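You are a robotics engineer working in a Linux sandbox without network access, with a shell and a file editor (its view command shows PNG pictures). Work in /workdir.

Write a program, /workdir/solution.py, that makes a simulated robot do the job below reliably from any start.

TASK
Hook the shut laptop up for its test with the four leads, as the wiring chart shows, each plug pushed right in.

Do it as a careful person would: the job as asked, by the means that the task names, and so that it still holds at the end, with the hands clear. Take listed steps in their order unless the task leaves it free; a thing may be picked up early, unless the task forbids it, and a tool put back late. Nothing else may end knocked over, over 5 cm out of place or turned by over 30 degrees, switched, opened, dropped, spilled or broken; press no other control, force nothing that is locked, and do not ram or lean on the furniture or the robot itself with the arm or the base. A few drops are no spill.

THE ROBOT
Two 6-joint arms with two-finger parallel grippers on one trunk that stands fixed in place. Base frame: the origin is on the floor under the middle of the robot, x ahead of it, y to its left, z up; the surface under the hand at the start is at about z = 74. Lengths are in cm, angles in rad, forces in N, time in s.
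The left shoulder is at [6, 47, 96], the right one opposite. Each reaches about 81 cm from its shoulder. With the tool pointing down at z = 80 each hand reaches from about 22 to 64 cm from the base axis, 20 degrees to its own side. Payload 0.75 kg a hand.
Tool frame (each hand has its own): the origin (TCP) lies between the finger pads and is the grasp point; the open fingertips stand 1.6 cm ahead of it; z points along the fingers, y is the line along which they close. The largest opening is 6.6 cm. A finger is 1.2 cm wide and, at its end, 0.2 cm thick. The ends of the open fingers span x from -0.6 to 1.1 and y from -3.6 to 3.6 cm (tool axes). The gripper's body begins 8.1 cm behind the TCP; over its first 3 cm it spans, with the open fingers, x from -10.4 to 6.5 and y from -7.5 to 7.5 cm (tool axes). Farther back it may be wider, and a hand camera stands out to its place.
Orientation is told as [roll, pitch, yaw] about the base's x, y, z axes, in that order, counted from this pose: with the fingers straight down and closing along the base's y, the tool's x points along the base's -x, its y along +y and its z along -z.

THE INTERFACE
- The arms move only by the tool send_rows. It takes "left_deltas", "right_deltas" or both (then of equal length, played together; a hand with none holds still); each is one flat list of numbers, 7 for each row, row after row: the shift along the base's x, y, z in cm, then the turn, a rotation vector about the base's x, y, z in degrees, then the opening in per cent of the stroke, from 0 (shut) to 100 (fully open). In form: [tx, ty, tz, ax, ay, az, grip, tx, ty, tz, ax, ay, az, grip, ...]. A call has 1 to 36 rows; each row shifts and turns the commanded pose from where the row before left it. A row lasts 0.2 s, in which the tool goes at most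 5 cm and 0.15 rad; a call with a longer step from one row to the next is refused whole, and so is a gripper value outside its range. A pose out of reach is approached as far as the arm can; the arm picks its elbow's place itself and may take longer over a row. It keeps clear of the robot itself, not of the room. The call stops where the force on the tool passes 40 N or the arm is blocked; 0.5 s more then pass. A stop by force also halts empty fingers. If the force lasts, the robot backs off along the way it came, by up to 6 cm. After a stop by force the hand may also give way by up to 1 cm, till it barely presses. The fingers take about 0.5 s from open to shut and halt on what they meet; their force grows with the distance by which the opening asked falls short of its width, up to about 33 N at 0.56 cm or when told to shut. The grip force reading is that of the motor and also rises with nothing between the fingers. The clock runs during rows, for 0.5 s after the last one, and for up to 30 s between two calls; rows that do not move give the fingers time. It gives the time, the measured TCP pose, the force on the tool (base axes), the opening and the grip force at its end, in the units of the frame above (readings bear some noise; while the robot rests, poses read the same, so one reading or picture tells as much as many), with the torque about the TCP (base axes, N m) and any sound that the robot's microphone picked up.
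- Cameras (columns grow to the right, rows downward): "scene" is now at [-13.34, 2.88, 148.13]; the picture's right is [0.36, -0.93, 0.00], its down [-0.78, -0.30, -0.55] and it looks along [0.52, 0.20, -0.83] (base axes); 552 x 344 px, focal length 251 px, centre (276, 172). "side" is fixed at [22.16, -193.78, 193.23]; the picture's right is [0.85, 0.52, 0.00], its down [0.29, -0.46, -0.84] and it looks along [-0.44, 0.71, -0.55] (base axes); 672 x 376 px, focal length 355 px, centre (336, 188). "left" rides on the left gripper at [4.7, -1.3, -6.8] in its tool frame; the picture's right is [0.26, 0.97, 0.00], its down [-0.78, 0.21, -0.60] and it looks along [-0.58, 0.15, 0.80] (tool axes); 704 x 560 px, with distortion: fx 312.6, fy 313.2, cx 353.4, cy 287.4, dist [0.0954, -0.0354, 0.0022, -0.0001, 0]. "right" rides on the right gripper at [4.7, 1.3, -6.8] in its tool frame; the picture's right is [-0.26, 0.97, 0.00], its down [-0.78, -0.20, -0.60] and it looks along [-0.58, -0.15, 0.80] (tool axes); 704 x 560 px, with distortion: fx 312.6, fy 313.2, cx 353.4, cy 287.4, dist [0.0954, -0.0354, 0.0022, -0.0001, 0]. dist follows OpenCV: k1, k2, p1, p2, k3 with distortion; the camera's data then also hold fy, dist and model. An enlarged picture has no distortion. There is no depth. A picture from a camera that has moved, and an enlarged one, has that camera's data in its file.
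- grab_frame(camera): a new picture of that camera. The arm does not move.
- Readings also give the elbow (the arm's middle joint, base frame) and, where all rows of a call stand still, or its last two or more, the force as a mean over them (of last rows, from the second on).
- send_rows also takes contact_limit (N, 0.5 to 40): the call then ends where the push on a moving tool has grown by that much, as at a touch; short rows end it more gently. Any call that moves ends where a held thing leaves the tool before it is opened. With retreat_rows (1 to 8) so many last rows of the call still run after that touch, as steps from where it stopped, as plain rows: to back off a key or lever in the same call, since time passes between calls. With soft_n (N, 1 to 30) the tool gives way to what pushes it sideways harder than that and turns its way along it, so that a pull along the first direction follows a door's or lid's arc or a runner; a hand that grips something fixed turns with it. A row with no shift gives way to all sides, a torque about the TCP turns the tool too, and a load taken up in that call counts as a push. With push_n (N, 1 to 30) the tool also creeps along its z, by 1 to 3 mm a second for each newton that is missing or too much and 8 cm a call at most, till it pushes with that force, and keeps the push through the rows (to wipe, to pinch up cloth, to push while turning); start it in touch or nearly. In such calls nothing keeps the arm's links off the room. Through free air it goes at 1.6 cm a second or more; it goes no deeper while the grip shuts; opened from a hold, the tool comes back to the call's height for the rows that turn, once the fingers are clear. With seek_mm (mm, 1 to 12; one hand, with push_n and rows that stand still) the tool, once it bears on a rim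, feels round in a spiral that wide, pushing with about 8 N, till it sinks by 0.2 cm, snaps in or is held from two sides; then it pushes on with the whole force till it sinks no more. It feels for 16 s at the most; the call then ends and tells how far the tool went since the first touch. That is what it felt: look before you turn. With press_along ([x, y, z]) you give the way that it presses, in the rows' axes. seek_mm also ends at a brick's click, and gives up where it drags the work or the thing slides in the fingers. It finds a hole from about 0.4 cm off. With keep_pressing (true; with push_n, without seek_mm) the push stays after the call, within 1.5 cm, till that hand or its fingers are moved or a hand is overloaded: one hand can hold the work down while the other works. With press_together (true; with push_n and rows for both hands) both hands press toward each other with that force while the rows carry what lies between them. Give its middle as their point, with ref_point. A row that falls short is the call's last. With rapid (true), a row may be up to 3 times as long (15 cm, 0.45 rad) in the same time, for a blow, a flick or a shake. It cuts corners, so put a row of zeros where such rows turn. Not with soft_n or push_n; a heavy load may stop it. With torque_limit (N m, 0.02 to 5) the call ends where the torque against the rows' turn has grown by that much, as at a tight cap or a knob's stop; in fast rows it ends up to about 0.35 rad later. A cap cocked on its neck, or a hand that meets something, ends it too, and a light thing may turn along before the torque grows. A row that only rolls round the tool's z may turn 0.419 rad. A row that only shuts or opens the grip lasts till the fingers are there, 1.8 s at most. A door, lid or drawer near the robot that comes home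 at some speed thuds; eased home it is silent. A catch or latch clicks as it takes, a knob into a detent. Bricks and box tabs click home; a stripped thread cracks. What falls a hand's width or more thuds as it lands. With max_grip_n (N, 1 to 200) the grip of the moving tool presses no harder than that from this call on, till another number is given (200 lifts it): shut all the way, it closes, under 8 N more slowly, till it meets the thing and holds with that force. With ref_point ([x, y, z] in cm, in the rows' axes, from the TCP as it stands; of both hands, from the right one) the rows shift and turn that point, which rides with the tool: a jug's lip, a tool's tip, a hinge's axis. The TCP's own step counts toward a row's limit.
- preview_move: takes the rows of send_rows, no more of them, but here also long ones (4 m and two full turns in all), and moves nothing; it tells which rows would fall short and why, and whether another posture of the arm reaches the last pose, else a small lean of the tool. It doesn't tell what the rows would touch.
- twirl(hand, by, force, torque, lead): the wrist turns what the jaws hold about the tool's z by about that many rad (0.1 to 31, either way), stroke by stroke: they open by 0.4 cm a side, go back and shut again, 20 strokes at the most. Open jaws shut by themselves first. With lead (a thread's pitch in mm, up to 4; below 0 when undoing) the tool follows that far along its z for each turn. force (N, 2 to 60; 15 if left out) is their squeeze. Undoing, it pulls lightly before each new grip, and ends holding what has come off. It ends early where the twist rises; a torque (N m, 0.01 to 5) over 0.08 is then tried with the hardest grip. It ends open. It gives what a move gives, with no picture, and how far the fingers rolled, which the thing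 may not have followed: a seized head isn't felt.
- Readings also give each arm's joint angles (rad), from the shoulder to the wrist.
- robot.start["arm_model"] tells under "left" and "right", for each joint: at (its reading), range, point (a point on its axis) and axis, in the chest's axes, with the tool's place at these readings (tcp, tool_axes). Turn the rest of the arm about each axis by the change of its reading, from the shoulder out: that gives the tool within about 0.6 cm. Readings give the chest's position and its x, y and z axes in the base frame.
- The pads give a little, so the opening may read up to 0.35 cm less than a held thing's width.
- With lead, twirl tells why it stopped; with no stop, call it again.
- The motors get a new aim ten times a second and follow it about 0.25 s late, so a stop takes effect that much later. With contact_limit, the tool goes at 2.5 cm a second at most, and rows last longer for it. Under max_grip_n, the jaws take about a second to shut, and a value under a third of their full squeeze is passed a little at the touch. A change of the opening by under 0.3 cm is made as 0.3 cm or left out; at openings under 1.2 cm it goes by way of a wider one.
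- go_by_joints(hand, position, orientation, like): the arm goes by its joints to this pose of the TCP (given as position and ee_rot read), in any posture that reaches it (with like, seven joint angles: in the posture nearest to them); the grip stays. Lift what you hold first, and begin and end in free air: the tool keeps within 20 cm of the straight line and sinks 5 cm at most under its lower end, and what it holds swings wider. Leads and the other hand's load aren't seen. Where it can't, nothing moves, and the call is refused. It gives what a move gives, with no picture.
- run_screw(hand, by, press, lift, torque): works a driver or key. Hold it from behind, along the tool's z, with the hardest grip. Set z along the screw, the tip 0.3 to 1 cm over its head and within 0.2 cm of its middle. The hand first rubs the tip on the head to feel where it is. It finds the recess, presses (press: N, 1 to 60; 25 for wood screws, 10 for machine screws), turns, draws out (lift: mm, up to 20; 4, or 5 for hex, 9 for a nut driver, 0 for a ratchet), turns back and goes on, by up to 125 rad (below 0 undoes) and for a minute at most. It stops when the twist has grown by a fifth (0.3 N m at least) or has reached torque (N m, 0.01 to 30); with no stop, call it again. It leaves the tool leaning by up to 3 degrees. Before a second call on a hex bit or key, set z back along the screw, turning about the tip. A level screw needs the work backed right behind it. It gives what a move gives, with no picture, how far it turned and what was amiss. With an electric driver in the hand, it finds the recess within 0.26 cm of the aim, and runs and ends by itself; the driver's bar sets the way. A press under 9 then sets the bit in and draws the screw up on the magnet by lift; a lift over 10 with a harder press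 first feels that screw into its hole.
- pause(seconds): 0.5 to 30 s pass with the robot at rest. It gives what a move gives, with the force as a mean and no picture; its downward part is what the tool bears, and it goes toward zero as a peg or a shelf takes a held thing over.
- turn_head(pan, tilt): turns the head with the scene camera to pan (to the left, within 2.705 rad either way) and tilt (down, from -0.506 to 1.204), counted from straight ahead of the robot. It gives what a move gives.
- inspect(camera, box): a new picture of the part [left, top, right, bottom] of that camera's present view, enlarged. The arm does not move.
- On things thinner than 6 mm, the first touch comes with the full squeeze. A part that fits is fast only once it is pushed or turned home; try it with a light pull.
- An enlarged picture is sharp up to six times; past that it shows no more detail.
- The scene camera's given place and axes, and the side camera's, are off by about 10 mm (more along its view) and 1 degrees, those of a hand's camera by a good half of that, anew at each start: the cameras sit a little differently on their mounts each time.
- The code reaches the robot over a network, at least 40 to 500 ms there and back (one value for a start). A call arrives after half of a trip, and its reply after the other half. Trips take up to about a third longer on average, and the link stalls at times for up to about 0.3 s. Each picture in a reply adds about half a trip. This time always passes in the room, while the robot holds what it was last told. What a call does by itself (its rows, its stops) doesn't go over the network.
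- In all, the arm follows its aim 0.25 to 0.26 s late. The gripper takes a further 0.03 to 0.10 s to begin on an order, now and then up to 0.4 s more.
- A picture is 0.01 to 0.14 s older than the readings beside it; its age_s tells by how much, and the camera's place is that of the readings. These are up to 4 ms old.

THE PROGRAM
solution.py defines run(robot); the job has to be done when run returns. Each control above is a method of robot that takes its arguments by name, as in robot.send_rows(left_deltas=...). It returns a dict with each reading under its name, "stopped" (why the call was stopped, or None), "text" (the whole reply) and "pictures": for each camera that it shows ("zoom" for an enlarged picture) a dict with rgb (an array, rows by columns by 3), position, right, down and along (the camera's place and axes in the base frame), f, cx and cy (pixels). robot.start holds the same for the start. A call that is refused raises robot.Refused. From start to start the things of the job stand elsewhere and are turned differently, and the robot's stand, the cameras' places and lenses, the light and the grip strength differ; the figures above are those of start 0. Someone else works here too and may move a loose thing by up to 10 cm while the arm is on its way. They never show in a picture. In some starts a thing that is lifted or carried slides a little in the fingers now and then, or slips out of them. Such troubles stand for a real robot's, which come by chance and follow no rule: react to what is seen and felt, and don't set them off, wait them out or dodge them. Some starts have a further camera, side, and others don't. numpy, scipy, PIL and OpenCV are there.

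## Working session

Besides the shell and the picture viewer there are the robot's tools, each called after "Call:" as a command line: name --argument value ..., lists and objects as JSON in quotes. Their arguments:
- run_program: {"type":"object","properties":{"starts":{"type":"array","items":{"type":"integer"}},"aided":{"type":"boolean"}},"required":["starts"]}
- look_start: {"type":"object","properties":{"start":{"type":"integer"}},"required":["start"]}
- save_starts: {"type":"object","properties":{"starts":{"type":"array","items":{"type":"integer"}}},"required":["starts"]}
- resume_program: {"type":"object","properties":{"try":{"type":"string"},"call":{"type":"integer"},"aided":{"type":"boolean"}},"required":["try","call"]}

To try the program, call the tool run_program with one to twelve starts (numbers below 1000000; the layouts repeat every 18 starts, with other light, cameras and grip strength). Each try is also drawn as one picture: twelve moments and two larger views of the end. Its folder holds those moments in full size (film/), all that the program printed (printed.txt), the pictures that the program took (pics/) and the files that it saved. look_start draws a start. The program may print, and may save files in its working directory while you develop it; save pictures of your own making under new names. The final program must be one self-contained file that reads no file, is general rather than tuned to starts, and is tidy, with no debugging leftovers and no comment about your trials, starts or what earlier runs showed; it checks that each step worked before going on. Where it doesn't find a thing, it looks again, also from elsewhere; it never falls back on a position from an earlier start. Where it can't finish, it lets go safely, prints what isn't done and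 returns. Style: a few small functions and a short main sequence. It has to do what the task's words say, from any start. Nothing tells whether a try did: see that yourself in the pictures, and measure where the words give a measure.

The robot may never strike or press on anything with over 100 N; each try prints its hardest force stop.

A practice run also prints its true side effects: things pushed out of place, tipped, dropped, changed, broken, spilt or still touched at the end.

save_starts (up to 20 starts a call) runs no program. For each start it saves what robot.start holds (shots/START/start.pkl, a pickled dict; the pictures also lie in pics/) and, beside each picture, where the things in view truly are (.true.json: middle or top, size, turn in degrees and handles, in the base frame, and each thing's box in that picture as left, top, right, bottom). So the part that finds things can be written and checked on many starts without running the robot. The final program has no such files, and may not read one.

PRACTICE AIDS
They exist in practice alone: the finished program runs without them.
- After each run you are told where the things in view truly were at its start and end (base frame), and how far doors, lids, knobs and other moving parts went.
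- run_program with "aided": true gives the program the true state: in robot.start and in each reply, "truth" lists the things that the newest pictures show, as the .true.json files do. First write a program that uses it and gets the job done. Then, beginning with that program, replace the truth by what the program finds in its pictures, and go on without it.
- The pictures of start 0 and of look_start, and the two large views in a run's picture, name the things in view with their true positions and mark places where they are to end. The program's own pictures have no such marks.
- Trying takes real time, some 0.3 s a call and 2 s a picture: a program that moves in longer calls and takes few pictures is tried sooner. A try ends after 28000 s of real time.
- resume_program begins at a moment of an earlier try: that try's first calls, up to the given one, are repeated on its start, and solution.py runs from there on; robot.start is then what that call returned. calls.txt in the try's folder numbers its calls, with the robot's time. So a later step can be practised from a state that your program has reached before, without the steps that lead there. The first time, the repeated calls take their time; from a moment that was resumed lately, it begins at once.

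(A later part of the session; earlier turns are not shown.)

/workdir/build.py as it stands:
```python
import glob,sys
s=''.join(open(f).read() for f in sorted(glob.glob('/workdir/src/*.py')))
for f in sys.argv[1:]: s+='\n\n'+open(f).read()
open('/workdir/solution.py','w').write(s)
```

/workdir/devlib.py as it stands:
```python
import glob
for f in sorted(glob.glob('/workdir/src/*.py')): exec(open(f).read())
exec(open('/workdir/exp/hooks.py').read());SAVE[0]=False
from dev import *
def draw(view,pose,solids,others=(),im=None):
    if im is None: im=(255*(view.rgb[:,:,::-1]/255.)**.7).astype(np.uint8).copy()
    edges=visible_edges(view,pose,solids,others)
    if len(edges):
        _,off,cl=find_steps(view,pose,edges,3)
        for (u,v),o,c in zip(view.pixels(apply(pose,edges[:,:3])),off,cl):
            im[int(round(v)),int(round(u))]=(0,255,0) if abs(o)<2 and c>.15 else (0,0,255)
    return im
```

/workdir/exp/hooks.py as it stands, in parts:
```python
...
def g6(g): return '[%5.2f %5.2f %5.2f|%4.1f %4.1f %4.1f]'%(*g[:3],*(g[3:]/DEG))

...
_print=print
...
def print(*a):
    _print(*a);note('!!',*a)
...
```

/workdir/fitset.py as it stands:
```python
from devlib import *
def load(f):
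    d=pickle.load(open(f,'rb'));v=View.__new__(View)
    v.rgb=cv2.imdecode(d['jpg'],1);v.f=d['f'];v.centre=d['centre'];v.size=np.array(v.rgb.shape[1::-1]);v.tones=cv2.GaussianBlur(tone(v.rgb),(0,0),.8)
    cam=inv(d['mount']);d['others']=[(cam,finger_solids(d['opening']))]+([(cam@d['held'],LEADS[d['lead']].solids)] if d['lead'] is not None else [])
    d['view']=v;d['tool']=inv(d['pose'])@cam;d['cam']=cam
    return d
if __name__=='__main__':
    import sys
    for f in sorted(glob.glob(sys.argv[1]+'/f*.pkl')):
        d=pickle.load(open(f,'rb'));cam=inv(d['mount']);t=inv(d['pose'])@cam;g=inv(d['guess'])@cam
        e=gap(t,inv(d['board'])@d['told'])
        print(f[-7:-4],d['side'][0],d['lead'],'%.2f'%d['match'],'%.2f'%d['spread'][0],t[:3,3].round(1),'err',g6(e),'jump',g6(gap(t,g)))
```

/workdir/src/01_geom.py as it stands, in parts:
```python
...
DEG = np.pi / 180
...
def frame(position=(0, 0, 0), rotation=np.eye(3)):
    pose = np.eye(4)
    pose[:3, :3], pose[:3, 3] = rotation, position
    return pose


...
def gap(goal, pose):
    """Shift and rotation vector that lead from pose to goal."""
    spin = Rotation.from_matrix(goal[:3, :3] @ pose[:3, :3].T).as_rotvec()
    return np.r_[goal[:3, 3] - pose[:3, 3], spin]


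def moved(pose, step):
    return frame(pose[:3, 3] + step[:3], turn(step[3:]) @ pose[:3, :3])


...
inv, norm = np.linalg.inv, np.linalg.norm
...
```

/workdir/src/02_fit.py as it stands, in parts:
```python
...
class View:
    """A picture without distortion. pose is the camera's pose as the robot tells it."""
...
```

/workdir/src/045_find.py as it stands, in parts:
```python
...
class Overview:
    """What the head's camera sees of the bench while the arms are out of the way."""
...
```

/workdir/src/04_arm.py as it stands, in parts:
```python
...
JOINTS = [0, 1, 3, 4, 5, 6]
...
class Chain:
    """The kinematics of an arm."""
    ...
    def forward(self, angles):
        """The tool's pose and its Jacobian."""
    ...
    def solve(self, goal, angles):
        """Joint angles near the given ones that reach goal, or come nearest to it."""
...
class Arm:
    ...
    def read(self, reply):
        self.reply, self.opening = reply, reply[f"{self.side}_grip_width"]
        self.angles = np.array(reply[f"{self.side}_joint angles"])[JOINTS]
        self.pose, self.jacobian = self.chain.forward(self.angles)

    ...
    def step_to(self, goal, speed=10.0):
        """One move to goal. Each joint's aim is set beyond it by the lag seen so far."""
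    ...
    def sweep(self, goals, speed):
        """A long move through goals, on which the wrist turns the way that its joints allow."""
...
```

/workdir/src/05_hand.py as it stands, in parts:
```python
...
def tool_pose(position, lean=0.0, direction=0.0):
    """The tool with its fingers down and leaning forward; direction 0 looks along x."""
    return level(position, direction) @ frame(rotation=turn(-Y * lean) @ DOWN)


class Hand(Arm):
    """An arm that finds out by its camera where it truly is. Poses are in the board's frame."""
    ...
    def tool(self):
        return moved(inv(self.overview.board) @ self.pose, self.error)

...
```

```bash
cd /workdir && cat > t13.py <<'E'
from fitset import *
import sys
for run,st in (('014_start5',5),('014_start11',11),('014_start0',0)):
  start=pickle.load(open(f'shots/{st}/start.pkl','rb'))
  D=[(f,pickle.load(open(f,'rb'))) for f in sorted(glob.glob(f'runs/{run}/f*.pkl'))]
  for side in('left','right'):
    ch=Chain(start,side);A=[];b=[];names=[]
    B0=D[0][1]['board']
    for f,d in D:
        if d['side']!=side or d['match']<(.85 if d['lead'] is not None else .6) or d['spread'][0]>1: continue
        t=B0@inv(d['pose'])@inv(d['mount']);p,J=ch.forward(d['angles']);e=gap(t,p)
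        r=p[:3,3]-B0[:3,3]
        base=np.eye(6);base[:3,3:]=-np.cross(np.eye(3),r)*-1*-1
        base[:3,3:]=np.cross(np.eye(3),r).T
        R=p[:3,:3];tool=np.zeros((6,6));tool[:3,:3]=R;tool[3:,3:]=R
        A.append(np.c_[J,base,tool]);b.append(e);names.append(f[-7:-4]+' %s %.2f'%(d['lead'],d['match']))
    A=np.array(A);b=np.array(b);W=np.array([1/.08]*3+[1/.004]*3)
    prior=np.array([.03]*6+[1.5]*3+[.02]*3+[.1]*3+[.01]*3)
    w=np.ones(len(A))
    for it in range(8):
        M=(A*W[:,None]*w[:,None,None]).reshape(-1,18);y=(b*W*w[:,None]).ravel()
        x=np.linalg.solve(M.T@M+np.diag(prior**-2),M.T@y);res=b-A@x;w=1/np.sqrt(1+(norm(res*W,axis=1)/3)**2)
    mad=lambda r:1.48*np.median(abs(r-np.median(r,0)),0)
    print(run,side,len(A),'raw',g6(mad(b)),'res',g6(mad(res)),'q',(x[:6]/DEG).round(1),'base',g6(x[6:12]),'tool',g6(x[12:]))
    if st==5 and side=='left':
        for n,r in zip(names,res): print('   ',n,g6(r))
E
python3 t13.py
```

```text
014_start5 left 44 raw [ 0.08  0.25  0.14| 0.4  0.4  0.4] res [ 0.05  0.05  0.06| 0.2  0.1  0.2] q [ 0.5  0.6 -0.4 -2.  -1.4 -1.9] base [-0.79  0.19  1.83| 0.1 -0.2  0.1] tool [ 0.13 -0.03 -0.05| 0.1 -0.1  0.2]
    003 None 0.85 [-0.01  0.03  0.03| 0.2  0.3 -0.1]
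    016 None 0.64 [ 0.12  0.03  0.05|-0.0  0.1 -0.2]
    018 None 0.65 [-0.18  0.09 -0.09|-0.4 -0.9  0.3]
    020 None 0.65 [ 0.04  0.02  0.02|-0.1 -0.1 -0.0]
    026 0 0.92 [ 0.12 -0.06 -0.06| 0.2  0.1 -0.0]
    028 0 0.98 [ 0.02  0.00 -0.02| 0.1  0.0 -0.1]
    030 0 0.98 [ 0.04  0.01 -0.01| 0.0  0.0 -0.1]
    032 0 0.90 [ 0.02 -0.04  0.03|-0.1 -0.0 -0.2]
    034 0 0.88 [ 0.08  0.00  0.08|-0.2 -0.0 -0.2]
    036 0 0.87 [ 0.05  0.01  0.05|-0.3  0.0 -0.2]
    038 0 0.87 [-0.02  0.11  0.00|-0.1  0.1 -0.3]
    040 0 0.86 [ 0.00  0.06  0.06|-0.2  0.0 -0.3]
    042 0 0.85 [-0.03  0.07  0.05|-0.2  0.0 -0.2]
    048 None 0.76 [-0.08 -0.01 -0.04| 0.0 -0.1 -0.1]
    058 None 0.66 [-0.05  0.12 -0.11| 0.1  0.3  0.0]
    060 None 0.76 [ 0.05 -0.07  0.12| 0.6  0.3 -0.1]
    062 None 0.68 [ 0.10 -0.06  0.17| 0.4  0.7 -0.1]
    064 None 0.84 [ 0.04 -0.00  0.00|-0.1  0.0  0.0]
    066 0 0.96 [ 0.03  0.01 -0.01|-0.3 -0.1  0.0]
    068 0 0.98 [ 0.02  0.07 -0.05|-0.3 -0.0 -0.1]
    070 0 0.99 [ 0.01 -0.03 -0.01|-0.1 -0.0  0.1]
    072 0 1.00 [-0.01 -0.03 -0.00|-0.0  0.0  0.0]
    074 0 1.00 [-0.02  0.01 -0.06| 0.0  0.1  0.0]
    076 0 1.00 [ 0.17 -0.21  0.17|-0.3 -0.4  0.1]
    078 0 1.00 [-0.00  0.00 -0.09| 0.0  0.1  0.1]
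    080 0 1.00 [ 0.04 -0.04  0.02|-0.1 -0.0  0.2]
    082 0 1.00 [ 0.04  0.00  0.04| 0.0 -0.0  0.2]
    084 0 1.00 [ 0.04 -0.06  0.01|-0.0 -0.0  0.1]
    086 0 1.00 [ 0.01  0.01 -0.04| 0.1  0.0  0.1]
    088 0 1.00 [ 0.01 -0.01 -0.06| 0.0 -0.0  0.1]
    090 0 0.97 [ 0.04  0.07 -0.08| 0.1  0.0  0.1]
    092 0 0.97 [ 0.01  0.05 -0.03| 0.2  0.0  0.1]
    094 0 0.95 [-0.04 -0.01  0.05| 0.1  0.0  0.2]
    096 0 0.95 [-0.05 -0.02  0.03| 0.1  0.0  0.2]
    098 None 0.84 [ 0.02 -0.09  0.09| 0.2 -0.1  0.1]
    184 None 0.90 [-0.04  0.03  0.05| 0.1  0.2 -0.1]
    186 None 0.71 [-0.04 -0.03  0.03| 0.1 -0.4  0.8]
    188 None 0.63 [-0.06 -0.03 -0.08| 0.2 -0.2  0.4]
    190 None 0.63 [-0.04 -0.10 -0.02|-0.2 -0.4 -0.1]
    196 1 0.85 [-0.07 -0.03  0.00| 0.1 -0.1 -0.0]
    198 1 0.90 [-0.12  0.00 -0.04| 0.1 -0.0 -0.0]
    200 1 0.89 [-0.06  0.00 -0.04|-0.0 -0.2 -0.1]
    212 None 0.63 [-0.12 -0.03  0.01|-0.0 -0.1 -0.1]
    220 None 0.61 [-0.04  0.03 -0.01|-0.1  0.1 -0.2]
014_start5 right 53 raw [ 0.08  0.10  0.13| 0.4  0.5  0.2] res [ 0.08  0.05  0.06| 0.1  0.1  0.2] q [ 0.5  1.1 -0.5 -1.4 -0.3  1.7] base [-0.20  0.24  2.11| 0.1 -0.8  0.0] tool [ 0.15  0.06 -0.12| 0.2  0.2  0.2]
014_start11 left 46 raw [ 0.07  0.22  0.21| 0.9  0.3  0.3] res [ 0.04  0.04  0.04| 0.1  0.1  0.1] q [-0.1  0.1 -0.5  1.9  2.3  0.5] base [-0.23 -0.39  1.84|-0.1  0.2  0.3] tool [ 0.17 -0.05 -0.06| 0.1 -0.1 -0.1]
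014_start11 right 56 raw [ 0.11  0.28  0.22| 1.0  0.8  0.2] res [ 0.06  0.04  0.05| 0.1  0.2  0.2] q [ 0.9  1.  -0.3 -3.2 -1.2  0.9] base [-1.54 -0.56  2.45| 0.1 -0.9 -0.0] tool [ 0.16  0.01 -0.09|-0.2  0.2  0.1]
014_start0 left 68 raw [ 0.24  0.16  0.16| 0.6  1.6  0.4] res [ 0.06  0.07  0.08| 0.2  0.1  0.2] q [-0.2 -0.3  0.2 -1.   1.3  3.2] base [ 1.52 -0.68  0.71| 0.1  0.3 -0.2] tool [ 0.14 -0.00 -0.01| 0.0  0.3 -0.4]
014_start0 right 46 raw [ 0.24  0.37  0.07| 0.5  0.7  0.9] res [ 0.04  0.05  0.04| 0.1  0.2  0.1] q [ 0.3  0.7 -0.7 -1.1 -2.2 -1.8] base [ 0.24 -0.27  1.22| 0.3 -0.1  0.4] tool [ 0.16  0.00 -0.08| 0.1  0.1 -0.2]
```

```bash
cd /workdir && sed -n 1,75p runs/014_start5/steps.txt | sed 's/\. / /g; s/  */ /g' | cut -c1-200; grep line runs/014_start5/log.txt | sed -n 1,16p
```

```text
[1] left miss [ 0.16 -0.32 0.17|-0.3 0.1 -0.1] want [ 4 19 -15 -1 5 5.] err [ 1 -7 19 -4 -8 4.] sag [0 0 0 0 0 0.] band [ 4 12 8 2 2 4.]
[3] right miss [-0.05 -0.03 -0.14|-0.3 0.6 -0.2] want [ 0 16 -4 6 -1 -0.] err [ 2 -7 6 -6 -9 1.] sag [0 0 0 0 0 0.] band [ 4 12 8 2 2 4.]
[15] left miss [-0.31 0.40 -0.76| 0.8 -1.3 0.6] want [ 13 0 41 -25 -46 23.] err [-10 5 -36 24 48 -23.] sag [ -1 7 -34 4 11 -4.] band [ 4 12 7 1 1 3.]
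[17] left miss [-0.12 -0.04 -0.18| 0.3 0.3 0.1] want [ 7 72 27 28 -96 -62.] err [-3 -5 3 5 -4 -9.] sag [ 9 -9 2 -20 -40 19.] band [ 5 12 7 2 1 3.]
[17] left miss [-0.11 0.10 -0.08| 0.2 0.2 0.0] want [ 3 5 -3 -5 4 9.] err [ 0 -0 -3 1 -2 -2.] sag [ 11 -5 -0 -24 -37 26.] band [ 5 12 7 1 1 3.]
[17] left miss [ 0.06 0.05 0.11| 0.0 0.1 0.1] want [-0 0 3 -1 2 2.] err [ 2 2 1 1 -4 -1.] sag [ 11 -5 1 -24 -36 26.] band [ 5 12 7 1 1 3.]
[19] left miss [-0.20 0.06 -0.49| 0.5 0.4 -0.2] want [ 3 35 0 3 -40 -7.] err [ -3 -11 2 4 -2 -3.] sag [ 9 -12 1 -24 -33 27.] band [ 4 12 6 1 1 3.]
[19] left miss [-0.04 0.02 -0.25| 0.2 0.2 0.1] want [ 3 11 -2 -4 2 3.] err [-1 -6 2 1 0 -3.] sag [ 10 -6 -3 -26 -32 28.] band [ 4 12 6 1 1 3.]
[19] left miss [-0.08 0.06 -0.12| 0.2 0.2 -0.0] want [ 1 6 -2 -1 -0 3.] err [-1 -2 -0 3 -2 -3.] sag [ 10 -3 -4 -27 -32 29.] band [ 4 12 6 1 1 3.]
[19] left miss [-0.01 -0.01 0.03| 0.0 -0.0 0.1] want [ 1 2 0 -3 2 3.] err [-1 1 -0 1 0 -3.] sag [ 10 -2 -4 -29 -31 30.] band [ 4 12 6 1 1 3.]
[21] left miss [-0.10 -0.10 -0.11| 0.1 0.3 -0.1] want [ 3 31 5 12 -37 -12.] err [-2 -5 4 0 -5 -2.] sag [ 10 -3 -4 -29 -31 32.] band [ 4 12 6 1 1 3.]
[21] left miss [-0.05 -0.02 0.00|-0.3 -0.1 0.2] want [ 2 5 -4 -0 5 2.] err [-0 2 -7 -9 9 5.] sag [ 12 -0 -6 -30 -28 32.] band [ 5 12 6 1 1 3.]
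[25] left miss [ 0.06 0.32 -0.20| 0.9 1.5 0.2] want [ -4 24 -26 11 40 -10.] err [ 6 -14 21 -6 -36 12.] sag [ 12 -1 -3 -25 -32 30.] band [ 5 12 5 1 0 3.]
[27] left miss [-0.21 -0.10 -0.10|-0.0 0.5 0.3] want [-26 81 2 3 -68 -1.] err [-3 -2 0 -6 -7 -4.] sag [ -2 12 -23 -19 4 13.] band [ 5 12 5 1 0 3.]
[29] left miss [ 0.02 -0.06 0.15|-0.0 -0.1 0.1] want [ -7 28 -49 20 36 -15.] err [-2 3 0 2 -2 -5.] sag [ -0 13 -24 -14 9 16.] band [ 4 12 5 0 0 3.]
[29] left miss [-0.02 -0.10 -0.01|-0.2 -0.1 -0.0] want [ 2 -3 -0 -2 2 5.] err [-2 0 -2 -1 4 -1.] sag [ 1 11 -24 -15 10 19.] band [ 4 12 5 0 1 2.]
[31] left miss [ 0.11 -0.10 0.12|-0.0 -0.2 -0.0] want [ -3 12 -21 6 9 -7.] err [-1 0 4 2 -2 -2.] sag [ 1 11 -21 -15 8 20.] band [ 4 12 5 0 0 3.]
[31] left miss [-0.07 -0.03 0.04|-0.0 -0.0 -0.0] want [ 1 -0 -4 -2 2 2.] err [-1 2 -3 1 1 -2.] sag [ 2 11 -23 -15 9 20.] band [ 4 12 5 0 0 2.]
[57] left miss [-0.18 0.31 -0.45|-0.0 -1.1 0.4] want [ 10 5 35 2 -46 -12.] err [ -6 6 -30 5 43 -4.] sag [ 3 3 -22 -16 8 21.] band [ 4 11 5 0 0 3.]
[59] left miss [ 0.11 -0.19 0.04| 0.1 -0.3 -0.4] want [ 10 74 8 19 -72 -56.] err [-3 -3 8 9 -1 -3.] sag [ 8 -2 8 -20 -34 25.] band [ 4 11 5 0 1 3.]
[59] left miss [ 0.16 -0.12 0.10|-0.1 -0.2 0.0] want [ 3 3 -8 -9 1 3.] err [ 0 -1 6 4 -1 -3.] sag [ 10 -0 2 -27 -33 28.] band [ 4 11 5 0 1 3.]
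[59] left miss [ 0.06 -0.07 0.08|-0.2 -0.0 0.3] want [-0 1 -6 -4 1 3.] err [ 0 1 1 -2 2 -3.] sag [ 10 0 -1 -28 -32 29.] band [ 4 11 6 1 1 3.]
[61] left miss [-0.05 0.01 -0.08| 0.0 0.2 -0.0] want [ 5 36 11 11 -52 -8.] err [ 0 -3 1 -4 -2 3.] sag [ 10 -0 -1 -28 -33 31.] band [ 4 11 6 1 1 3.]
[63] left miss [ 0.05 0.05 -0.05| 0.2 0.0 0.1] want [ 6 40 -2 7 -34 -7.] err [ 0 -2 2 9 -3 -9.] sag [ 10 1 -2 -25 -32 29.] band [ 4 11 6 1 0 3.]
[67] left miss [-0.07 0.36 0.25| 0.5 1.8 0.6] want [-16 12 -25 35 42 -24.] err [ 11 2 12 -35 -33 24.] sag [ 9 2 -3 -30 -30 34.] band [ 4 11 6 1 0 3.]
[69] left miss [ 0.09 0.00 -0.05| 0.4 0.1 -0.3] want [-27 51 11 22 -45 -9.] err [ 1 -5 9 -0 -9 9.] sag [ -1 1 -15 4 2 10.] band [ 5 11 6 1 1 3.]
[71] left miss [ 0.02 -0.07 0.10| 0.0 -0.1 -0.3] want [-19 18 -34 10 15 -36.] err [-1 1 2 2 -1 3.] sag [ -1 4 -21 5 8 4.] band [ 5 11 5 1 0 3.]
[71] left miss [ 0.00 -0.00 0.05|-0.1 0.1 -0.0] want [ 1 -1 -2 -2 1 -3.] err [ 1 2 -1 -3 1 3.] sag [ -1 4 -22 3 9 2.] band [ 5 11 5 1 1 3.]
[73] left miss [ 0.02 0.02 0.04| 0.0 0.1 0.1] want [-10 7 -16 8 4 -16.] err [ 1 -0 2 -3 -3 2.] sag [ -1 4 -21 5 8 1.] band [ 4 11 5 0 0 3.]
[75] left miss [-0.02 0.01 0.14| 0.0 -0.0 0.2] want [ 1 -1 -2 -2 2 3.] err [-1 3 0 1 -3 -3.] sag [ -1 4 -22 6 10 0.] band [ 4 11 5 1 1 3.]
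[75] left miss [ 0.08 -0.21 0.17|-0.5 -0.3 -0.3] want [ 1 -3 -0 -1 3 3.] err [-1 3 0 1 9 2.] sag [ -1 -3 -22 6 11 2.] band [ 4 11 5 1 1 3.]
[75] left miss [ 0.00 0.03 -0.05| 0.0 -0.1 0.1] want [ 1 -3 -0 -1 -9 -2.] err [-1 -0 -2 4 2 -5.] sag [ -1 -4 -22 6 8 1.] band [ 4 11 5 1 0 3.]
[77] left miss [-0.06 0.14 -0.25| 0.4 0.2 0.1] want [-0 0 10 3 -1 1.] err [ 0 -4 -1 -1 -3 -1.] sag [ -1 -4 -19 4 7 3.] band [ 4 11 5 0 1 3.]
[77] left miss [ 0.01 0.03 0.07| 0.1 0.1 0.1] want [-0 4 1 1 3 1.] err [ 0 1 1 -1 -4 -1.] sag [ -1 7 -19 4 8 3.] band [ 4 11 5 0 0 3.]
[79] left miss [ 0.12 -0.18 0.35|-0.4 -0.3 0.1] want [ 0 -0 -11 -3 6 4.] err [-0 4 4 1 1 -4.] sag [ -1 6 -21 4 9 3.] band [ 4 11 5 0 1 3.]
[79] left miss [-0.04 0.02 -0.07| 0.1 0.1 -0.3] want [ 0 -4 -4 -1 -1 4.] err [-0 -1 -1 -1 1 5.] sag [ -1 -4 -23 3 9 5.] band [ 4 10 5 1 1 3.]
[81] left miss [-0.05 0.11 -0.10| 0.4 0.1 -0.1] want [ 0 2 3 1 -2 -6.] err [-0 -2 -0 1 -4 3.] sag [ -1 -3 -22 3 9 3.] band [ 4 10 5 1 1 3.]
[81] left miss [ 0.03 -0.13 -0.03|-0.3 -0.1 -0.1] want [ 0 2 0 -1 4 -3.] err [-0 -2 2 -1 5 1.] sag [ -1 -3 -22 3 11 2.] band [ 4 10 5 0 0 3.]
[81] left miss [-0.05 0.03 -0.05| 0.2 0.2 -0.1] want [ 0 2 -2 1 -5 -1.] err [-0 -2 2 -2 -4 4.] sag [ -1 -2 -24 3 9 2.] band [ 4 10 5 0 0 3.]
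[83] left miss [-0.09 0.03 -0.19| 0.1 0.2 -0.1] want [ 0 3 -3 2 3 -3.] err [-0 -3 -1 -2 1 3.] sag [ -1 -2 -25 4 11 -1.] band [ 4 10 5 1 0 3.]
[83] left miss [-0.07 0.12 -0.19| 0.3 0.2 0.2] want [ 0 3 1 2 -1 -3.] err [-0 -3 -1 1 -3 -4.] sag [ -1 -1 -25 5 10 -2.] band [ 4 10 5 1 0 3.]
[83] left miss [-0.03 -0.02 -0.13| 0.0 0.1 0.0] want [ 0 3 1 -1 3 4.] err [-0 -3 1 -1 1 -0.] sag [ -1 0 -24 5 12 -1.] band [ 4 10 5 1 0 3.]
[83] left miss [-0.04 0.06 -0.13| 0.3 0.1 0.0] want [ 0 3 -1 1 -1 0.] err [-0 -3 1 1 -3 -0.] sag [ -1 1 -25 6 11 -1.] band [ 4 10 5 1 0 3.]
[83] left miss [ 0.04 -0.00 -0.13| 0.0 -0.2 -0.2] want [ 0 3 -1 -1 3 0.] err [-0 -2 -2 5 6 -0.] sag [ -1 2 -25 5 12 -1.] band [ 4 10 5 0 0 3.]
[85] left miss [-0.05 0.01 -0.05| 0.0 0.0 0.1] want [ 1 0 4 -7 -5 2.] err [-1 -0 -1 -0 0 -2.] sag [ -1 3 -24 4 10 -1.] band [ 4 10 5 0 0 3.]
[107] right miss [-0.17 -0.05 -0.32|-0.5 -2.1 -0.0] want [ 19 3 36 -19 -55 7.] err [-15 11 -29 15 53 -9.] sag [ -6 6 -21 6 11 0.] band [ 4 12 7 2 1 4.]
[109] right miss [ 0.01 0.07 -0.03| 0.0 -0.2 0.3] want [ 16 63 40 45 -141 -80.] err [-2 -1 0 -1 3 5.] sag [ 8 -4 9 -9 -42 16.] band [ 4 12 7 2 1 3.]
[111] right miss [-0.15 -0.06 -0.16|-0.2 0.4 0.0] want [ 4 44 1 22 -40 -34.] err [-1 -3 -1 2 -3 -3.] sag [ 10 -4 8 -8 -45 12.] band [ 4 12 7 2 2 3.]
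[111] right miss [ 0.00 -0.04 -0.05|-0.2 -0.1 0.0] want [ 1 3 1 -2 3 3.] err [-1 -0 -1 4 2 -3.] sag [ 10 -1 8 -10 -43 14.] band [ 4 12 7 2 1 3.]
[113] right miss [-0.02 0.05 -0.03| 0.1 0.1 0.2] want [ -0 39 -2 31 -32 -39.] err [ 0 -2 2 -5 -3 8.] sag [ 10 -1 8 -13 -44 15.] band [ 4 12 7 1 1 4.]
[117] right miss [ 0.01 -0.37 0.01|-0.7 1.4 -0.8] want [ -1 16 -22 -34 34 36.] err [ 3 -7 20 29 -38 -33.] sag [ 10 -0 7 -10 -43 11.] band [ 4 12 8 2 1 4.]
[119] right miss [-0.04 0.01 -0.09|-0.3 0.4 0.4] want [ -7 94 -6 -69 -70 71.] err [-2 -3 4 6 -8 1.] sag [ 3 7 -12 -38 -2 44.] band [ 4 12 8 2 1 4.]
[121] right miss [ 0.05 0.01 0.12| 0.2 -0.1 0.1] want [ -1 21 -38 -9 21 6.] err [ 1 3 0 -9 -0 10.] sag [ 4 9 -15 -43 4 43.] band [ 4 12 8 2 1 4.]
[121] right miss [ 0.07 -0.01 0.10| 0.1 -0.3 -0.3] want [ -1 -3 -0 9 0 -10.] err [ 0 3 -2 0 5 -6.] sag [ 4 8 -15 -38 4 37.] band [ 4 12 8 2 1 4.]
[121] right miss [-0.04 -0.08 -0.12|-0.2 0.1 -0.0] want [-0 -3 2 -0 -5 6.] err [ 0 -2 -2 7 3 -6.] sag [ 3 6 -15 -38 2 40.] band [ 4 13 8 2 1 4.]
[121] right miss [ 0.16 -0.06 0.12|-0.1 -0.2 -0.1] want [-0 2 2 -7 -3 6.] err [ 0 1 3 7 -0 -6.] sag [ 3 7 -14 -42 1 43.] band [ 4 12 8 1 1 4.]
[121] right miss [-0.12 -0.06 -0.07|-0.1 0.1 -0.1] want [-0 -1 -3 -7 0 6.] err [ 0 1 -5 4 3 -4.] sag [ 3 7 -15 -44 1 45.] band [ 4 12 8 2 1 4.]
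[123] right miss [ 0.06 -0.01 0.10|-0.1 0.1 -0.2] want [ 1 11 -11 -8 -2 7.] err [-1 1 4 4 -7 -7.] sag [ 3 7 -14 -46 -1 46.] band [ 4 12 7 2 1 5.]
[123] right miss [-0.04 0.09 -0.02| 0.2 -0.1 0.1] want [ 1 -1 -4 -4 7 7.] err [-1 1 -3 -8 4 7.] sag [ 3 7 -15 -47 2 49.] band [ 4 12 8 2 1 5.]
[123] right miss [ 0.13 0.04 0.13| 0.0 -0.0 -0.0] want [ 1 -1 3 8 -4 -7.] err [-1 1 5 -1 -5 0.] sag [ 3 7 -14 -44 0 46.] band [ 4 12 7 2 0 5.]
[123] right miss [-0.02 -0.04 0.00|-0.2 -0.1 0.1] want [ 1 -1 -5 1 5 -0.] err [-1 1 -2 8 2 -6.] sag [ 3 7 -16 -43 2 46.] band [ 4 12 7 2 0 5.]
[145] right miss [-0.14 0.27 -0.13| 1.0 -1.4 0.1] want [ 9 7 29 36 -46 -43.] err [ -9 7 -23 -27 44 26.] sag [ 3 7 -16 -46 2 50.] band [ 4 12 7 1 0 4.]
[147] right miss [ 0.07 0.05 0.05| 0.4 -0.0 -0.1] want [ 7 83 26 129 -113 -164.] err [ 3 0 -0 -14 1 14.] sag [ 12 -0 7 -20 -42 24.] band [ 5 12 7 1 0 4.]
[149] right miss [ 0.06 0.07 0.07| 0.1 -0.1 0.3] want [ -2 48 2 56 -43 -61.] err [-0 0 3 2 -4 2.] sag [ 9 -1 7 -7 -43 12.] band [ 5 12 7 1 0 4.]
[151] right miss [-0.10 0.07 -0.03| 0.3 -0.0 -0.2] want [ 2 43 -2 48 -34 -55.] err [ -2 0 -5 -17 6 11.] sag [ 9 -1 5 -8 -40 10.] band [ 5 12 7 1 0 4.]
[155] right miss [ 0.15 -0.49 0.27|-1.8 0.9 -0.7] want [ -3 17 -31 -8 57 6.] err [ 5 -3 22 -8 -54 11.] sag [ 11 -1 7 6 -44 3.] band [ 5 12 6 2 0 4.]
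[157] right miss [ 0.05 0.17 0.01| 0.1 -0.2 0.3] want [-24 72 -7 -14 -26 -3.] err [-2 -2 4 2 2 2.] sag [ -3 2 -13 13 9 -7.] band [ 5 12 6 1 1 4.]
[159] right miss [ 0.01 0.11 0.03| 0.0 -0.1 0.1] want [-14 17 -34 12 16 -23.] err [-2 -1 2 3 -0 -2.] sag [ -2 3 -16 12 8 -8.] band [ 4 12 6 1 1 4.]
[159] right miss [-0.11 -0.16 -0.12|-0.4 0.2 -0.1] want [ 2 1 -2 -3 0 2.] err [-0 -1 -3 -0 -4 -0.] sag [ -1 4 -17 10 9 -7.] band [ 4 12 6 1 1 4.]
[159] right miss [-0.02 -0.05 -0.09|-0.1 -0.0 0.1] want [0 1 3 0 4 0.] err [-0 -1 -3 3 3 -0.] sag [ -1 4 -16 10 11 -7.] band [ 4 12 6 1 0 4.]
[159] right miss [ 0.04 0.04 -0.03| 0.1 -0.2 0.2] want [ 0 1 3 -3 -3 0.] err [-0 -1 -1 3 5 -0.] sag [ -1 4 -15 8 10 -7.] band [ 4 12 7 1 0 4.]
[161] right miss [ 0.10 0.14 0.14| 0.0 0.0 -0.3] want [ -6 10 -14 -8 -3 -3.] err [-1 -1 9 -2 -8 -2.] sag [ -1 4 -15 7 8 -7.] band [ 4 12 7 1 0 4.]
[161] right miss [-0.00 0.02 0.07|-0.1 -0.1 0.3] want [ 1 1 -9 2 8 2.] err [-1 2 -0 1 -1 5.] sag [ -1 4 -18 8 11 -6.] band [ 4 12 7 1 0 4.]
[183] left miss [-0.36 0.33 -1.01| 0.9 -1.4 0.4] want [ 12 -5 48 -19 -60 6.] err [ -9 7 -47 19 60 -7.] sag [ -1 3 -24 4 10 0.] band [ 4 10 5 0 0 3.]
[185] left miss [-0.03 0.08 -0.53| 0.3 0.5 -0.0] want [ 15 64 22 11 -83 -72.] err [ 1 -13 5 0 -3 0.] sag [ 7 -24 23 -14 -50 7.] band [ 5 10 5 0 0 3.]
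[29] line [ 1.72 -0.10 -0.18| 0.1  0.9  0.7]
[31] line [ 0.86 -0.14 -0.02|-0.1  0.1  0.1]
[33] line [ 0.35  0.02  0.00| 0.1  0.0  0.1]
[71] line [ 1.91  0.06 -0.09| 0.3  0.3 -0.4]
[73] line [ 0.92 -0.02  0.03|-0.2  0.2 -0.0]
[75] line [ 0.43 -0.03  0.10|-0.0 -0.1  0.1]
[77] line [ 0.21  0.28 -0.31| 0.4  0.4  0.1]
[79] line [ 0.59 -0.18  0.35|-0.2 -0.3  0.2]
[81] line [ 0.31  0.06 -0.19| 0.2  0.1 -0.3]
[83] line [ 0.35 -0.01 -0.09| 0.1  0.2 -0.1]
[85] line [ 0.45  0.05 -0.08| 0.1 -0.3 -0.2]
[87] line [ 0.38 -0.04  0.01|-0.0 -0.2  0.1]
[121] line [ 1.77 -0.09 -0.05|-0.3  0.2 -0.1]
[123] line [ 0.73 -0.01 -0.17|-0.2 -0.1  0.0]
[125] line [ 0.41 -0.03  0.03|-0.1 -0.2 -0.0]
[159] line [ 1.77  0.14  0.03|-0.1  0.1 -0.2]
```

```bash
cd /workdir && cat > t14.py <<'E'
from fitset import *
run,st='014_start5',5
start=pickle.load(open(f'shots/{st}/start.pkl','rb'))
for side in ('left','right'):
    ch=Chain(start,side);p0=ch.forward(np.array(start[side+'_joint angles'])[JOINTS])[0];m0=inv(p0)@View(start['pictures'][side]).pose
    D=[(f,pickle.load(open(f,'rb'))) for f in sorted(glob.glob(f'runs/{run}/f*.pkl'))];D=[(f,d) for f,d in D if d['side']==side and d['spread'][0]<1]
    P=sorted(glob.glob(f'runs/{run}/pics/*_{side}.json'))[2:]
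    print(len(D),len(P))
    for (f,d),p in zip(D,P):
        j=json.load(open(p));cam=frame(j['position'],Rotation.from_matrix(np.array([j['right'],j['down'],j['along']]).T).as_matrix())
        g=gap(cam@inv(m0),d['told'])
        if norm(g[:3])>.1 or side=='left' and int(f[-7:-4])<50: print(f[-7:-4],p[-14:],g6(g),j.get('age_s'))
print(j.keys())
E
python3 t14.py
```

```text
61 61
003 /011_left.json [-0.01  0.05 -0.08| 0.2  0.0  0.0] 0.044
016 /029_left.json [ 0.10  0.01  0.02|-0.1  0.1  0.0] 0.047
018 /034_left.json [ 0.10  0.01  0.02|-0.1  0.1  0.1] 0.044
020 /040_left.json [ 0.08 -0.01  0.00|-0.1  0.1  0.1] 0.049
022 /043_left.json [ 0.05 -0.03 -0.03|-0.0  0.1  0.0] 0.048
024 /046_left.json [ 0.06  0.03 -0.09|-0.0  0.2  0.1] 0.05
026 /051_left.json [ 0.15 -0.00 -0.02|-0.0 -0.1  0.0] 0.038
028 /054_left.json [ 0.06  0.05  0.01| 0.0 -0.1  0.0] 0.028
030 /059_left.json [ 0.09  0.02 -0.01|-0.0 -0.1  0.1] 0.019
032 /064_left.json [ 0.07 -0.03  0.06|-0.1 -0.1  0.1] 0.022
034 /067_left.json [ 0.13  0.00  0.05|-0.1 -0.2  0.1] 0.033
036 /071_left.json [ 0.09 -0.02  0.03|-0.1 -0.2  0.2] 0.046
038 /074_left.json [ 0.03  0.05 -0.04| 0.1  0.0  0.1] 0.04
040 /078_left.json [ 0.09  0.00  0.04| 0.0 -0.1 -0.0] 0.024
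042 /081_left.json [ 0.06  0.01  0.02|-0.1 -0.1  0.1] 0.051
044 /085_left.json [ 0.06  0.02  0.01|-0.0 -0.1  0.1] 0.035
046 /088_left.json [ 0.12 -0.01  0.05|-0.1 -0.2  0.1] 0.052
048 /093_left.json [ 0.03 -0.01 -0.01|-0.0 -0.0  0.0] 0.041
058 /104_left.json [ 0.01  0.11 -0.15| 0.1  0.3  0.2] 0.04
062 /111_left.json [ 0.10 -0.01  0.03|-0.1  0.2  0.2] 0.047
064 /113_left.json [ 0.11  0.01  0.00|-0.1  0.2  0.1] 0.038
066 /115_left.json [ 0.14  0.00 -0.02|-0.0  0.1  0.1] 0.033
074 /131_left.json [ 0.05  0.04 -0.08| 0.1  0.0  0.1] 0.033
076 /136_left.json [ 0.20 -0.15  0.14|-0.5 -0.5 -0.1] 0.048
078 /141_left.json [ 0.06  0.06 -0.13| 0.1 -0.0  0.1] 0.026
086 /162_left.json [ 0.05  0.04 -0.07| 0.1 -0.0  0.1] 0.023
090 /168_left.json [ 0.11  0.10 -0.10| 0.1 -0.0  0.0] 0.051
092 /172_left.json [ 0.08  0.07 -0.08| 0.1 -0.0  0.1] 0.029
098 /183_left.json [ 0.10 -0.01  0.09|-0.0 -0.1 -0.0] 0.029
186 /316_left.json [ 0.13  0.02  0.01|-0.0  0.1  0.1] 0.026
188 /320_left.json [ 0.06  0.04 -0.09| 0.0  0.2 -0.0] 0.028
194 /328_left.json [ 0.13 -0.00  0.04|-0.1 -0.2  0.0] 0.049
196 /332_left.json [ 0.14 -0.03  0.01| 0.0 -0.1  0.1] 0.043
202 /346_left.json [ 0.10 -0.00 -0.00|-0.1 -0.1  0.1] 0.024
204 /349_left.json [ 0.05  0.02 -0.09| 0.0  0.0  0.1] 0.041
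206 /352_left.json [ 0.10  0.03 -0.03|-0.0 -0.1  0.1] 0.029
208 /355_left.json [ 0.12  0.06 -0.02| 0.0 -0.1  0.1] 0.049
220 /372_left.json [ 0.11  0.01  0.03|-0.1  0.1  0.0] 0.044
224 /376_left.json [ 0.09 -0.02 -0.04|-0.0  0.1  0.1] 0.043
234 /388_left.json [ 0.04  0.08 -0.11| 0.1 -0.0  0.1] 0.027
82 82
108 192_right.json [-0.05 -0.16 -0.07|-0.0  0.1  0.0] 0.028
110 195_right.json [-0.00 -0.11 -0.03| 0.1 -0.0 -0.1] 0.038
112 198_right.json [-0.07 -0.14 -0.14| 0.1  0.1 -0.1] 0.031
114 200_right.json [-0.02 -0.14 -0.13| 0.0  0.1  0.0] 0.035
116 202_right.json [-0.04 -0.11 -0.04| 0.1  0.0  0.1] 0.04
120 210_right.json [-0.06  0.00 -0.12|-0.1  0.1  0.0] 0.023
134 240_right.json [-0.06 -0.07 -0.09|-0.0  0.1 -0.1] 0.042
136 243_right.json [-0.08 -0.06 -0.05|-0.0  0.1 -0.1] 0.049
138 247_right.json [-0.08 -0.03 -0.12| 0.0  0.1 -0.0] 0.027
146 257_right.json [ 0.01 -0.12 -0.04| 0.1 -0.0 -0.1] 0.034
148 259_right.json [-0.03 -0.11 -0.05| 0.1  0.1 -0.1] 0.034
150 262_right.json [-0.01 -0.15 -0.02| 0.1 -0.1  0.0] 0.028
152 264_right.json [-0.05 -0.13 -0.01| 0.1  0.0 -0.0] 0.042
154 266_right.json [-0.06 -0.11 -0.02| 0.1  0.0  0.0] 0.028
156 270_right.json [-0.05 -0.06 -0.09|-0.1  0.1 -0.2] 0.028
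166 290_right.json [-0.09 -0.02 -0.09|-0.1  0.1  0.0] 0.043
243 403_right.json [ 0.08  0.02 -0.11|-0.0  0.0 -0.0] 0.05
263 436_right.json [-0.06 -0.02 -0.09|-0.0  0.0  0.0] 0.021
297 473_right.json [-0.02 -0.12 -0.03| 0.1 -0.0 -0.0] 0.024
299 479_right.json [-0.02 -0.15 -0.07| 0.0  0.1 -0.1] 0.047
301 482_right.json [-0.04 -0.12 -0.04| 0.1  0.0 -0.0] 0.04
303 484_right.json [-0.01 -0.11 -0.07| 0.1  0.0 -0.1] 0.034
305 486_right.json [-0.06 -0.11 -0.00| 0.0  0.0 -0.0] 0.033
307 491_right.json [-0.08  0.01 -0.09|-0.1  0.1  0.0] 0.05
313 506_right.json [-0.08 -0.05 -0.09|-0.0  0.1 -0.1] 0.03
317 515_right.json [-0.09 -0.03 -0.11| 0.0  0.1 -0.1] 0.05
321 522_right.json [-0.10 -0.05 -0.11|-0.0  0.1 -0.0] 0.037
335 541_right.json [-0.01 -0.13 -0.01| 0.0 -0.0  0.0] 0.031
337 543_right.json [-0.07 -0.12 -0.04| 0.0  0.0  0.0] 0.045
340 545_right.json [-0.03 -0.10 -0.02| 0.1 -0.1 -0.0] 0.025
342 547_right.json [-0.06 -0.12 -0.06| 0.1  0.0 -0.2] 0.033
344 549_right.json [-0.08 -0.14 -0.06| 0.1  0.0 -0.0] 0.042
350 560_right.json [-0.04 -0.01 -0.15|-0.0  0.2 -0.0] 0.034
352 564_right.json [-0.07  0.07 -0.03| 0.1  0.0  0.0] 0.032
360 585_right.json [-0.06 -0.02 -0.09|-0.0  0.1 -0.1] 0.03
dict_keys(['position', 'right', 'down', 'along', 'f', 'cx', 'cy', 'fy', 'dist', 'model', 'age_s'])
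```

```bash
cd /workdir && cat > exp/e5.py <<'E'
def run(robot):
    SAVE[0]=False
    ov=Overview(robot);h=Hand(robot,'left',ov);h.sweep([tool_pose((40,5,92),18*DEG)],15)
    goal=tool_pose((40,5,88),18*DEG);rng=np.random.default_rng(1)
    for _ in range(3): h.step_to(goal)
    rows=[]
    for k in range(36):
        g=moved(goal,np.r_[rng.normal(size=3)*(.15 if k<24 else .6),0,0,0]);h.step_to(g,5);a=h.angles;p=h.pose
        pos=np.array(h.reply['left_position'])
        c=[robot.grab_frame(camera='left')['pictures']['left']['position']] if k%6==0 else []
        h.read(robot.pause(seconds=.5));b=h.angles;p2=h.pose
        h.read(robot.pause(seconds=.5));c2=h.angles
        rows.append(np.r_[gap(g,p)[:3],gap(g,p2)[:3],gap(g,h.pose)[:3]])
        if abs(b-a).max()>.002 or abs(c2-b).max()>.002 or k<3: _print(k,((b-a)*1000).round(),((c2-b)*1000).round(),rows[-1],pos-p[:3,3])
    _print(np.array(rows).std(0),np.array(rows).mean(0))
E
python3 build.py exp/hooks.py exp/e5.py
```

```text
(no output)
```

Call:
run_program --starts '[5]' --aided true

```text
start 5: the program ran to its end; ended at 153 s after 118 calls; force stops 0; side effects: none; picture: runs/015_start5/film.png
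truly, at the start (base frame, cm): black power lead middle [34.0, 26.4, 75.1]; black power plug middle [36.6, 11.6, 75.4], turned -180.0 degrees; black power plug middle [31.6, 11.6, 75.4], turned -180.0 degrees; yellow network lead middle [43.4, 28.1, 75.1]; yellow network plug middle [46.0, 15.0, 75.4], turned -180.0 degrees; yellow network plug middle [40.9, 15.0, 75.4], turned -180.0 degrees; blue data lead middle [43.8, -37.6, 75.0]; blue data plug middle [46.2, -24.7, 75.3], turned 0.0 degrees; blue data plug middle [41.2, -24.7, 75.3], turned 0.0 degrees; red video lead middle [34.4, -36.0, 75.0]; red video plug middle [36.8, -21.2, 75.3], turned 0.0 degrees; red video plug middle [31.8, -21.3, 75.3], turned 0.0 degrees; shut laptop middle [51.4, -4.7, 78.7], turned -90.0 degrees; drive dock middle [56.3, -27.3, 80.7], turned -90.0 degrees; beige work board middle [45.4, -4.7, 76.0], turned -90.0 degrees; network switch middle [56.0, 17.9, 77.7], turned -90.0 degrees
truly, at the end (base frame, cm): black power lead middle [34.0, 26.4, 75.1]; black power plug middle [36.6, 11.6, 75.4], turned -180.0 degrees; black power plug middle [31.6, 11.6, 75.4], turned -180.0 degrees; yellow network lead middle [43.4, 28.1, 75.1]; yellow network plug middle [46.0, 15.0, 75.4], turned -180.0 degrees; yellow network plug middle [40.9, 15.0, 75.4], turned -180.0 degrees; blue data lead middle [43.8, -37.6, 75.0]; blue data plug middle [46.2, -24.7, 75.3], turned 0.0 degrees; blue data plug middle [41.2, -24.7, 75.3], turned 0.0 degrees; red video lead middle [34.4, -36.0, 75.0]; red video plug middle [36.8, -21.2, 75.3], turned 0.0 degrees; red video plug middle [31.8, -21.3, 75.3], turned 0.0 degrees; shut laptop middle [51.4, -4.7, 78.7], turned -90.0 degrees; beige work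 board middle [45.4, -4.7, 76.0], turned -90.0 degrees; network switch middle [56.0, 17.9, 77.7], turned -90.0 degrees; wiring chart middle [69.0, 0.0, 88.7], turned -90.0 degrees
 -0.11  0.6 ] [0.06 0.02 0.05]
14 [0. 0. 0. 0. 0. 0.] [ 2. -2. -2.  0.  0.  0.] [-0.   -0.16  0.43 -0.   -0.16  0.43  0.04 -0.03  0.26] [-0.02 -0.01  0.01]
15 [ 0. -2.  1.  0.  0.  0.] [0. 0. 0. 0. 0. 0.] [-0.06 -0.05  0.22 -0.06 -0.06  0.14 -0.06 -0.06  0.14] [-0.02 -0.01  0.04]
16 [ 0. -1.  2.  0.  0.  0.] [0. 0. 0. 0. 0. 0.] [0.02 0.06 0.06 0.05 0.01 0.07 0.05 0.01 0.07] [-0.    0.03 -0.02]
17 [0. 0. 1. 0. 0. 0.] [ 0. -2.  0.  0.  0.  0.] [-0.09 -0.09 -0.   -0.07 -0.12  0.03 -0.08 -0.11 -0.08] [-0.01  0.04 -0.03]
18 [0. 0. 0. 0. 2. 0.] [ 0.  0. -1.  0.  0.  0.] [ 0.01  0.06  0.02  0.02  0.02  0.03  0.01  0.05 -0.01] [-0.01  0.07  0.  ]
19 [ 2.  4.  0. -2.  0.  4.] [0. 0. 2. 0. 0. 0.] [ 0.06 -0.1   0.08  0.13 -0.08  0.29  0.16 -0.12  0.35] [-0.05  0.02 -0.05]
20 [ 0. -2.  0.  0.  0.  0.] [-2. -2.  0.  1.  0. -2.] [ 0.05 -0.01  0.13  0.05  0.01  0.03 -0.03 -0.04 -0.08] [-0.01 -0.04  0.05]
21 [ 2. -1.  0.  0.  0.  0.] [0. 0. 2. 0. 0. 0.] [-0.14 -0.12 -0.08 -0.06 -0.05 -0.13 -0.02 -0.1  -0.07] [-0.04 -0.01  0.  ]
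23 [-1.  0.  2.  0. -2. -1.] [0. 0. 0. 0. 0. 0.] [ 0.06 -0.03 -0.08  0.03 -0.08 -0.03  0.03 -0.08 -0.03] [ 0.01 -0.   -0.05]
24 [0. 0. 0. 0. 3. 0.] [ 0. -2.  0.  0.  0.  0.] [ 0.1  -0.02  0.01  0.13 -0.07  0.02  0.12 -0.06 -0.09] [-0.    0.03 -0.  ]
26 [ 0.  0. -2.  0.  0.  0.] [0. 0. 0. 0. 0. 0.] [ 0.02  0.14 -0.15 -0.01  0.19 -0.21 -0.01  0.19 -0.21] [ 0.05  0.05 -0.04]
27 [ 0.  1. -2.  2.  0.  0.] [ 0.  0. -1.  0.  2.  0.] [-0.1   0.    0.12 -0.09  0.06  0.12 -0.09  0.05  0.09] [-0.02 -0.03 -0.01]
28 [ 0. -2.  0.  0.  0.  0.] [0. 0. 0. 0. 0. 0.] [-0.02 -0.04  0.08 -0.03 -0.02 -0.03 -0.03 -0.02 -0.03] [ 0.03 -0.02  0.05]
29 [ 0. -1.  2.  0.  0.  0.] [0. 0. 0. 0. 0. 0.] [ 0.07  0.    0.03  0.1  -0.04  0.04  0.1  -0.04  0.04] [-0.03 -0.04  0.01]
30 [0. 0. 0. 0. 0. 0.] [ 0.  1. -2.  0.  0.  0.] [-0.02  0.05 -0.04 -0.02  0.05 -0.04 -0.05  0.09 -0.05] [-0.02  0.    0.01]
32 [ 0.  0. -2.  0.  0.  0.] [0. 0. 0. 0. 0. 0.] [-0.01 -0.01  0.09 -0.04  0.04  0.02 -0.04  0.04  0.02] [ 0. -0.  0.]
33 [ 0. -1. -2.  0.  0.  0.] [0. 0. 0. 0. 0. 0.] [ 0.09  0.03  0.    0.05  0.08 -0.12  0.05  0.08 -0.12] [0.05 0.   0.  ]
34 [0. 0. 2. 0. 0. 0.] [ 0. -2.  0.  0.  0.  0.] [ 0.02  0.04 -0.03  0.05 -0.01  0.04  0.04  0.   -0.07] [0.   0.04 0.  ]
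35 [ 0.  2. -4.  0.  2.  0.] [0. 0. 0. 0. 1. 0.] [-0.11 -0.08 -0.02 -0.15 -0.03 -0.03 -0.14 -0.05 -0.03] [-0.01 -0.02  0.02]
[0.06 0.09 0.15 0.07 0.08 0.15 0.07 0.08 0.15] [ 0.   -0.01  0.06  0.01 -0.01  0.05 -0.   -0.01  0.03]
```

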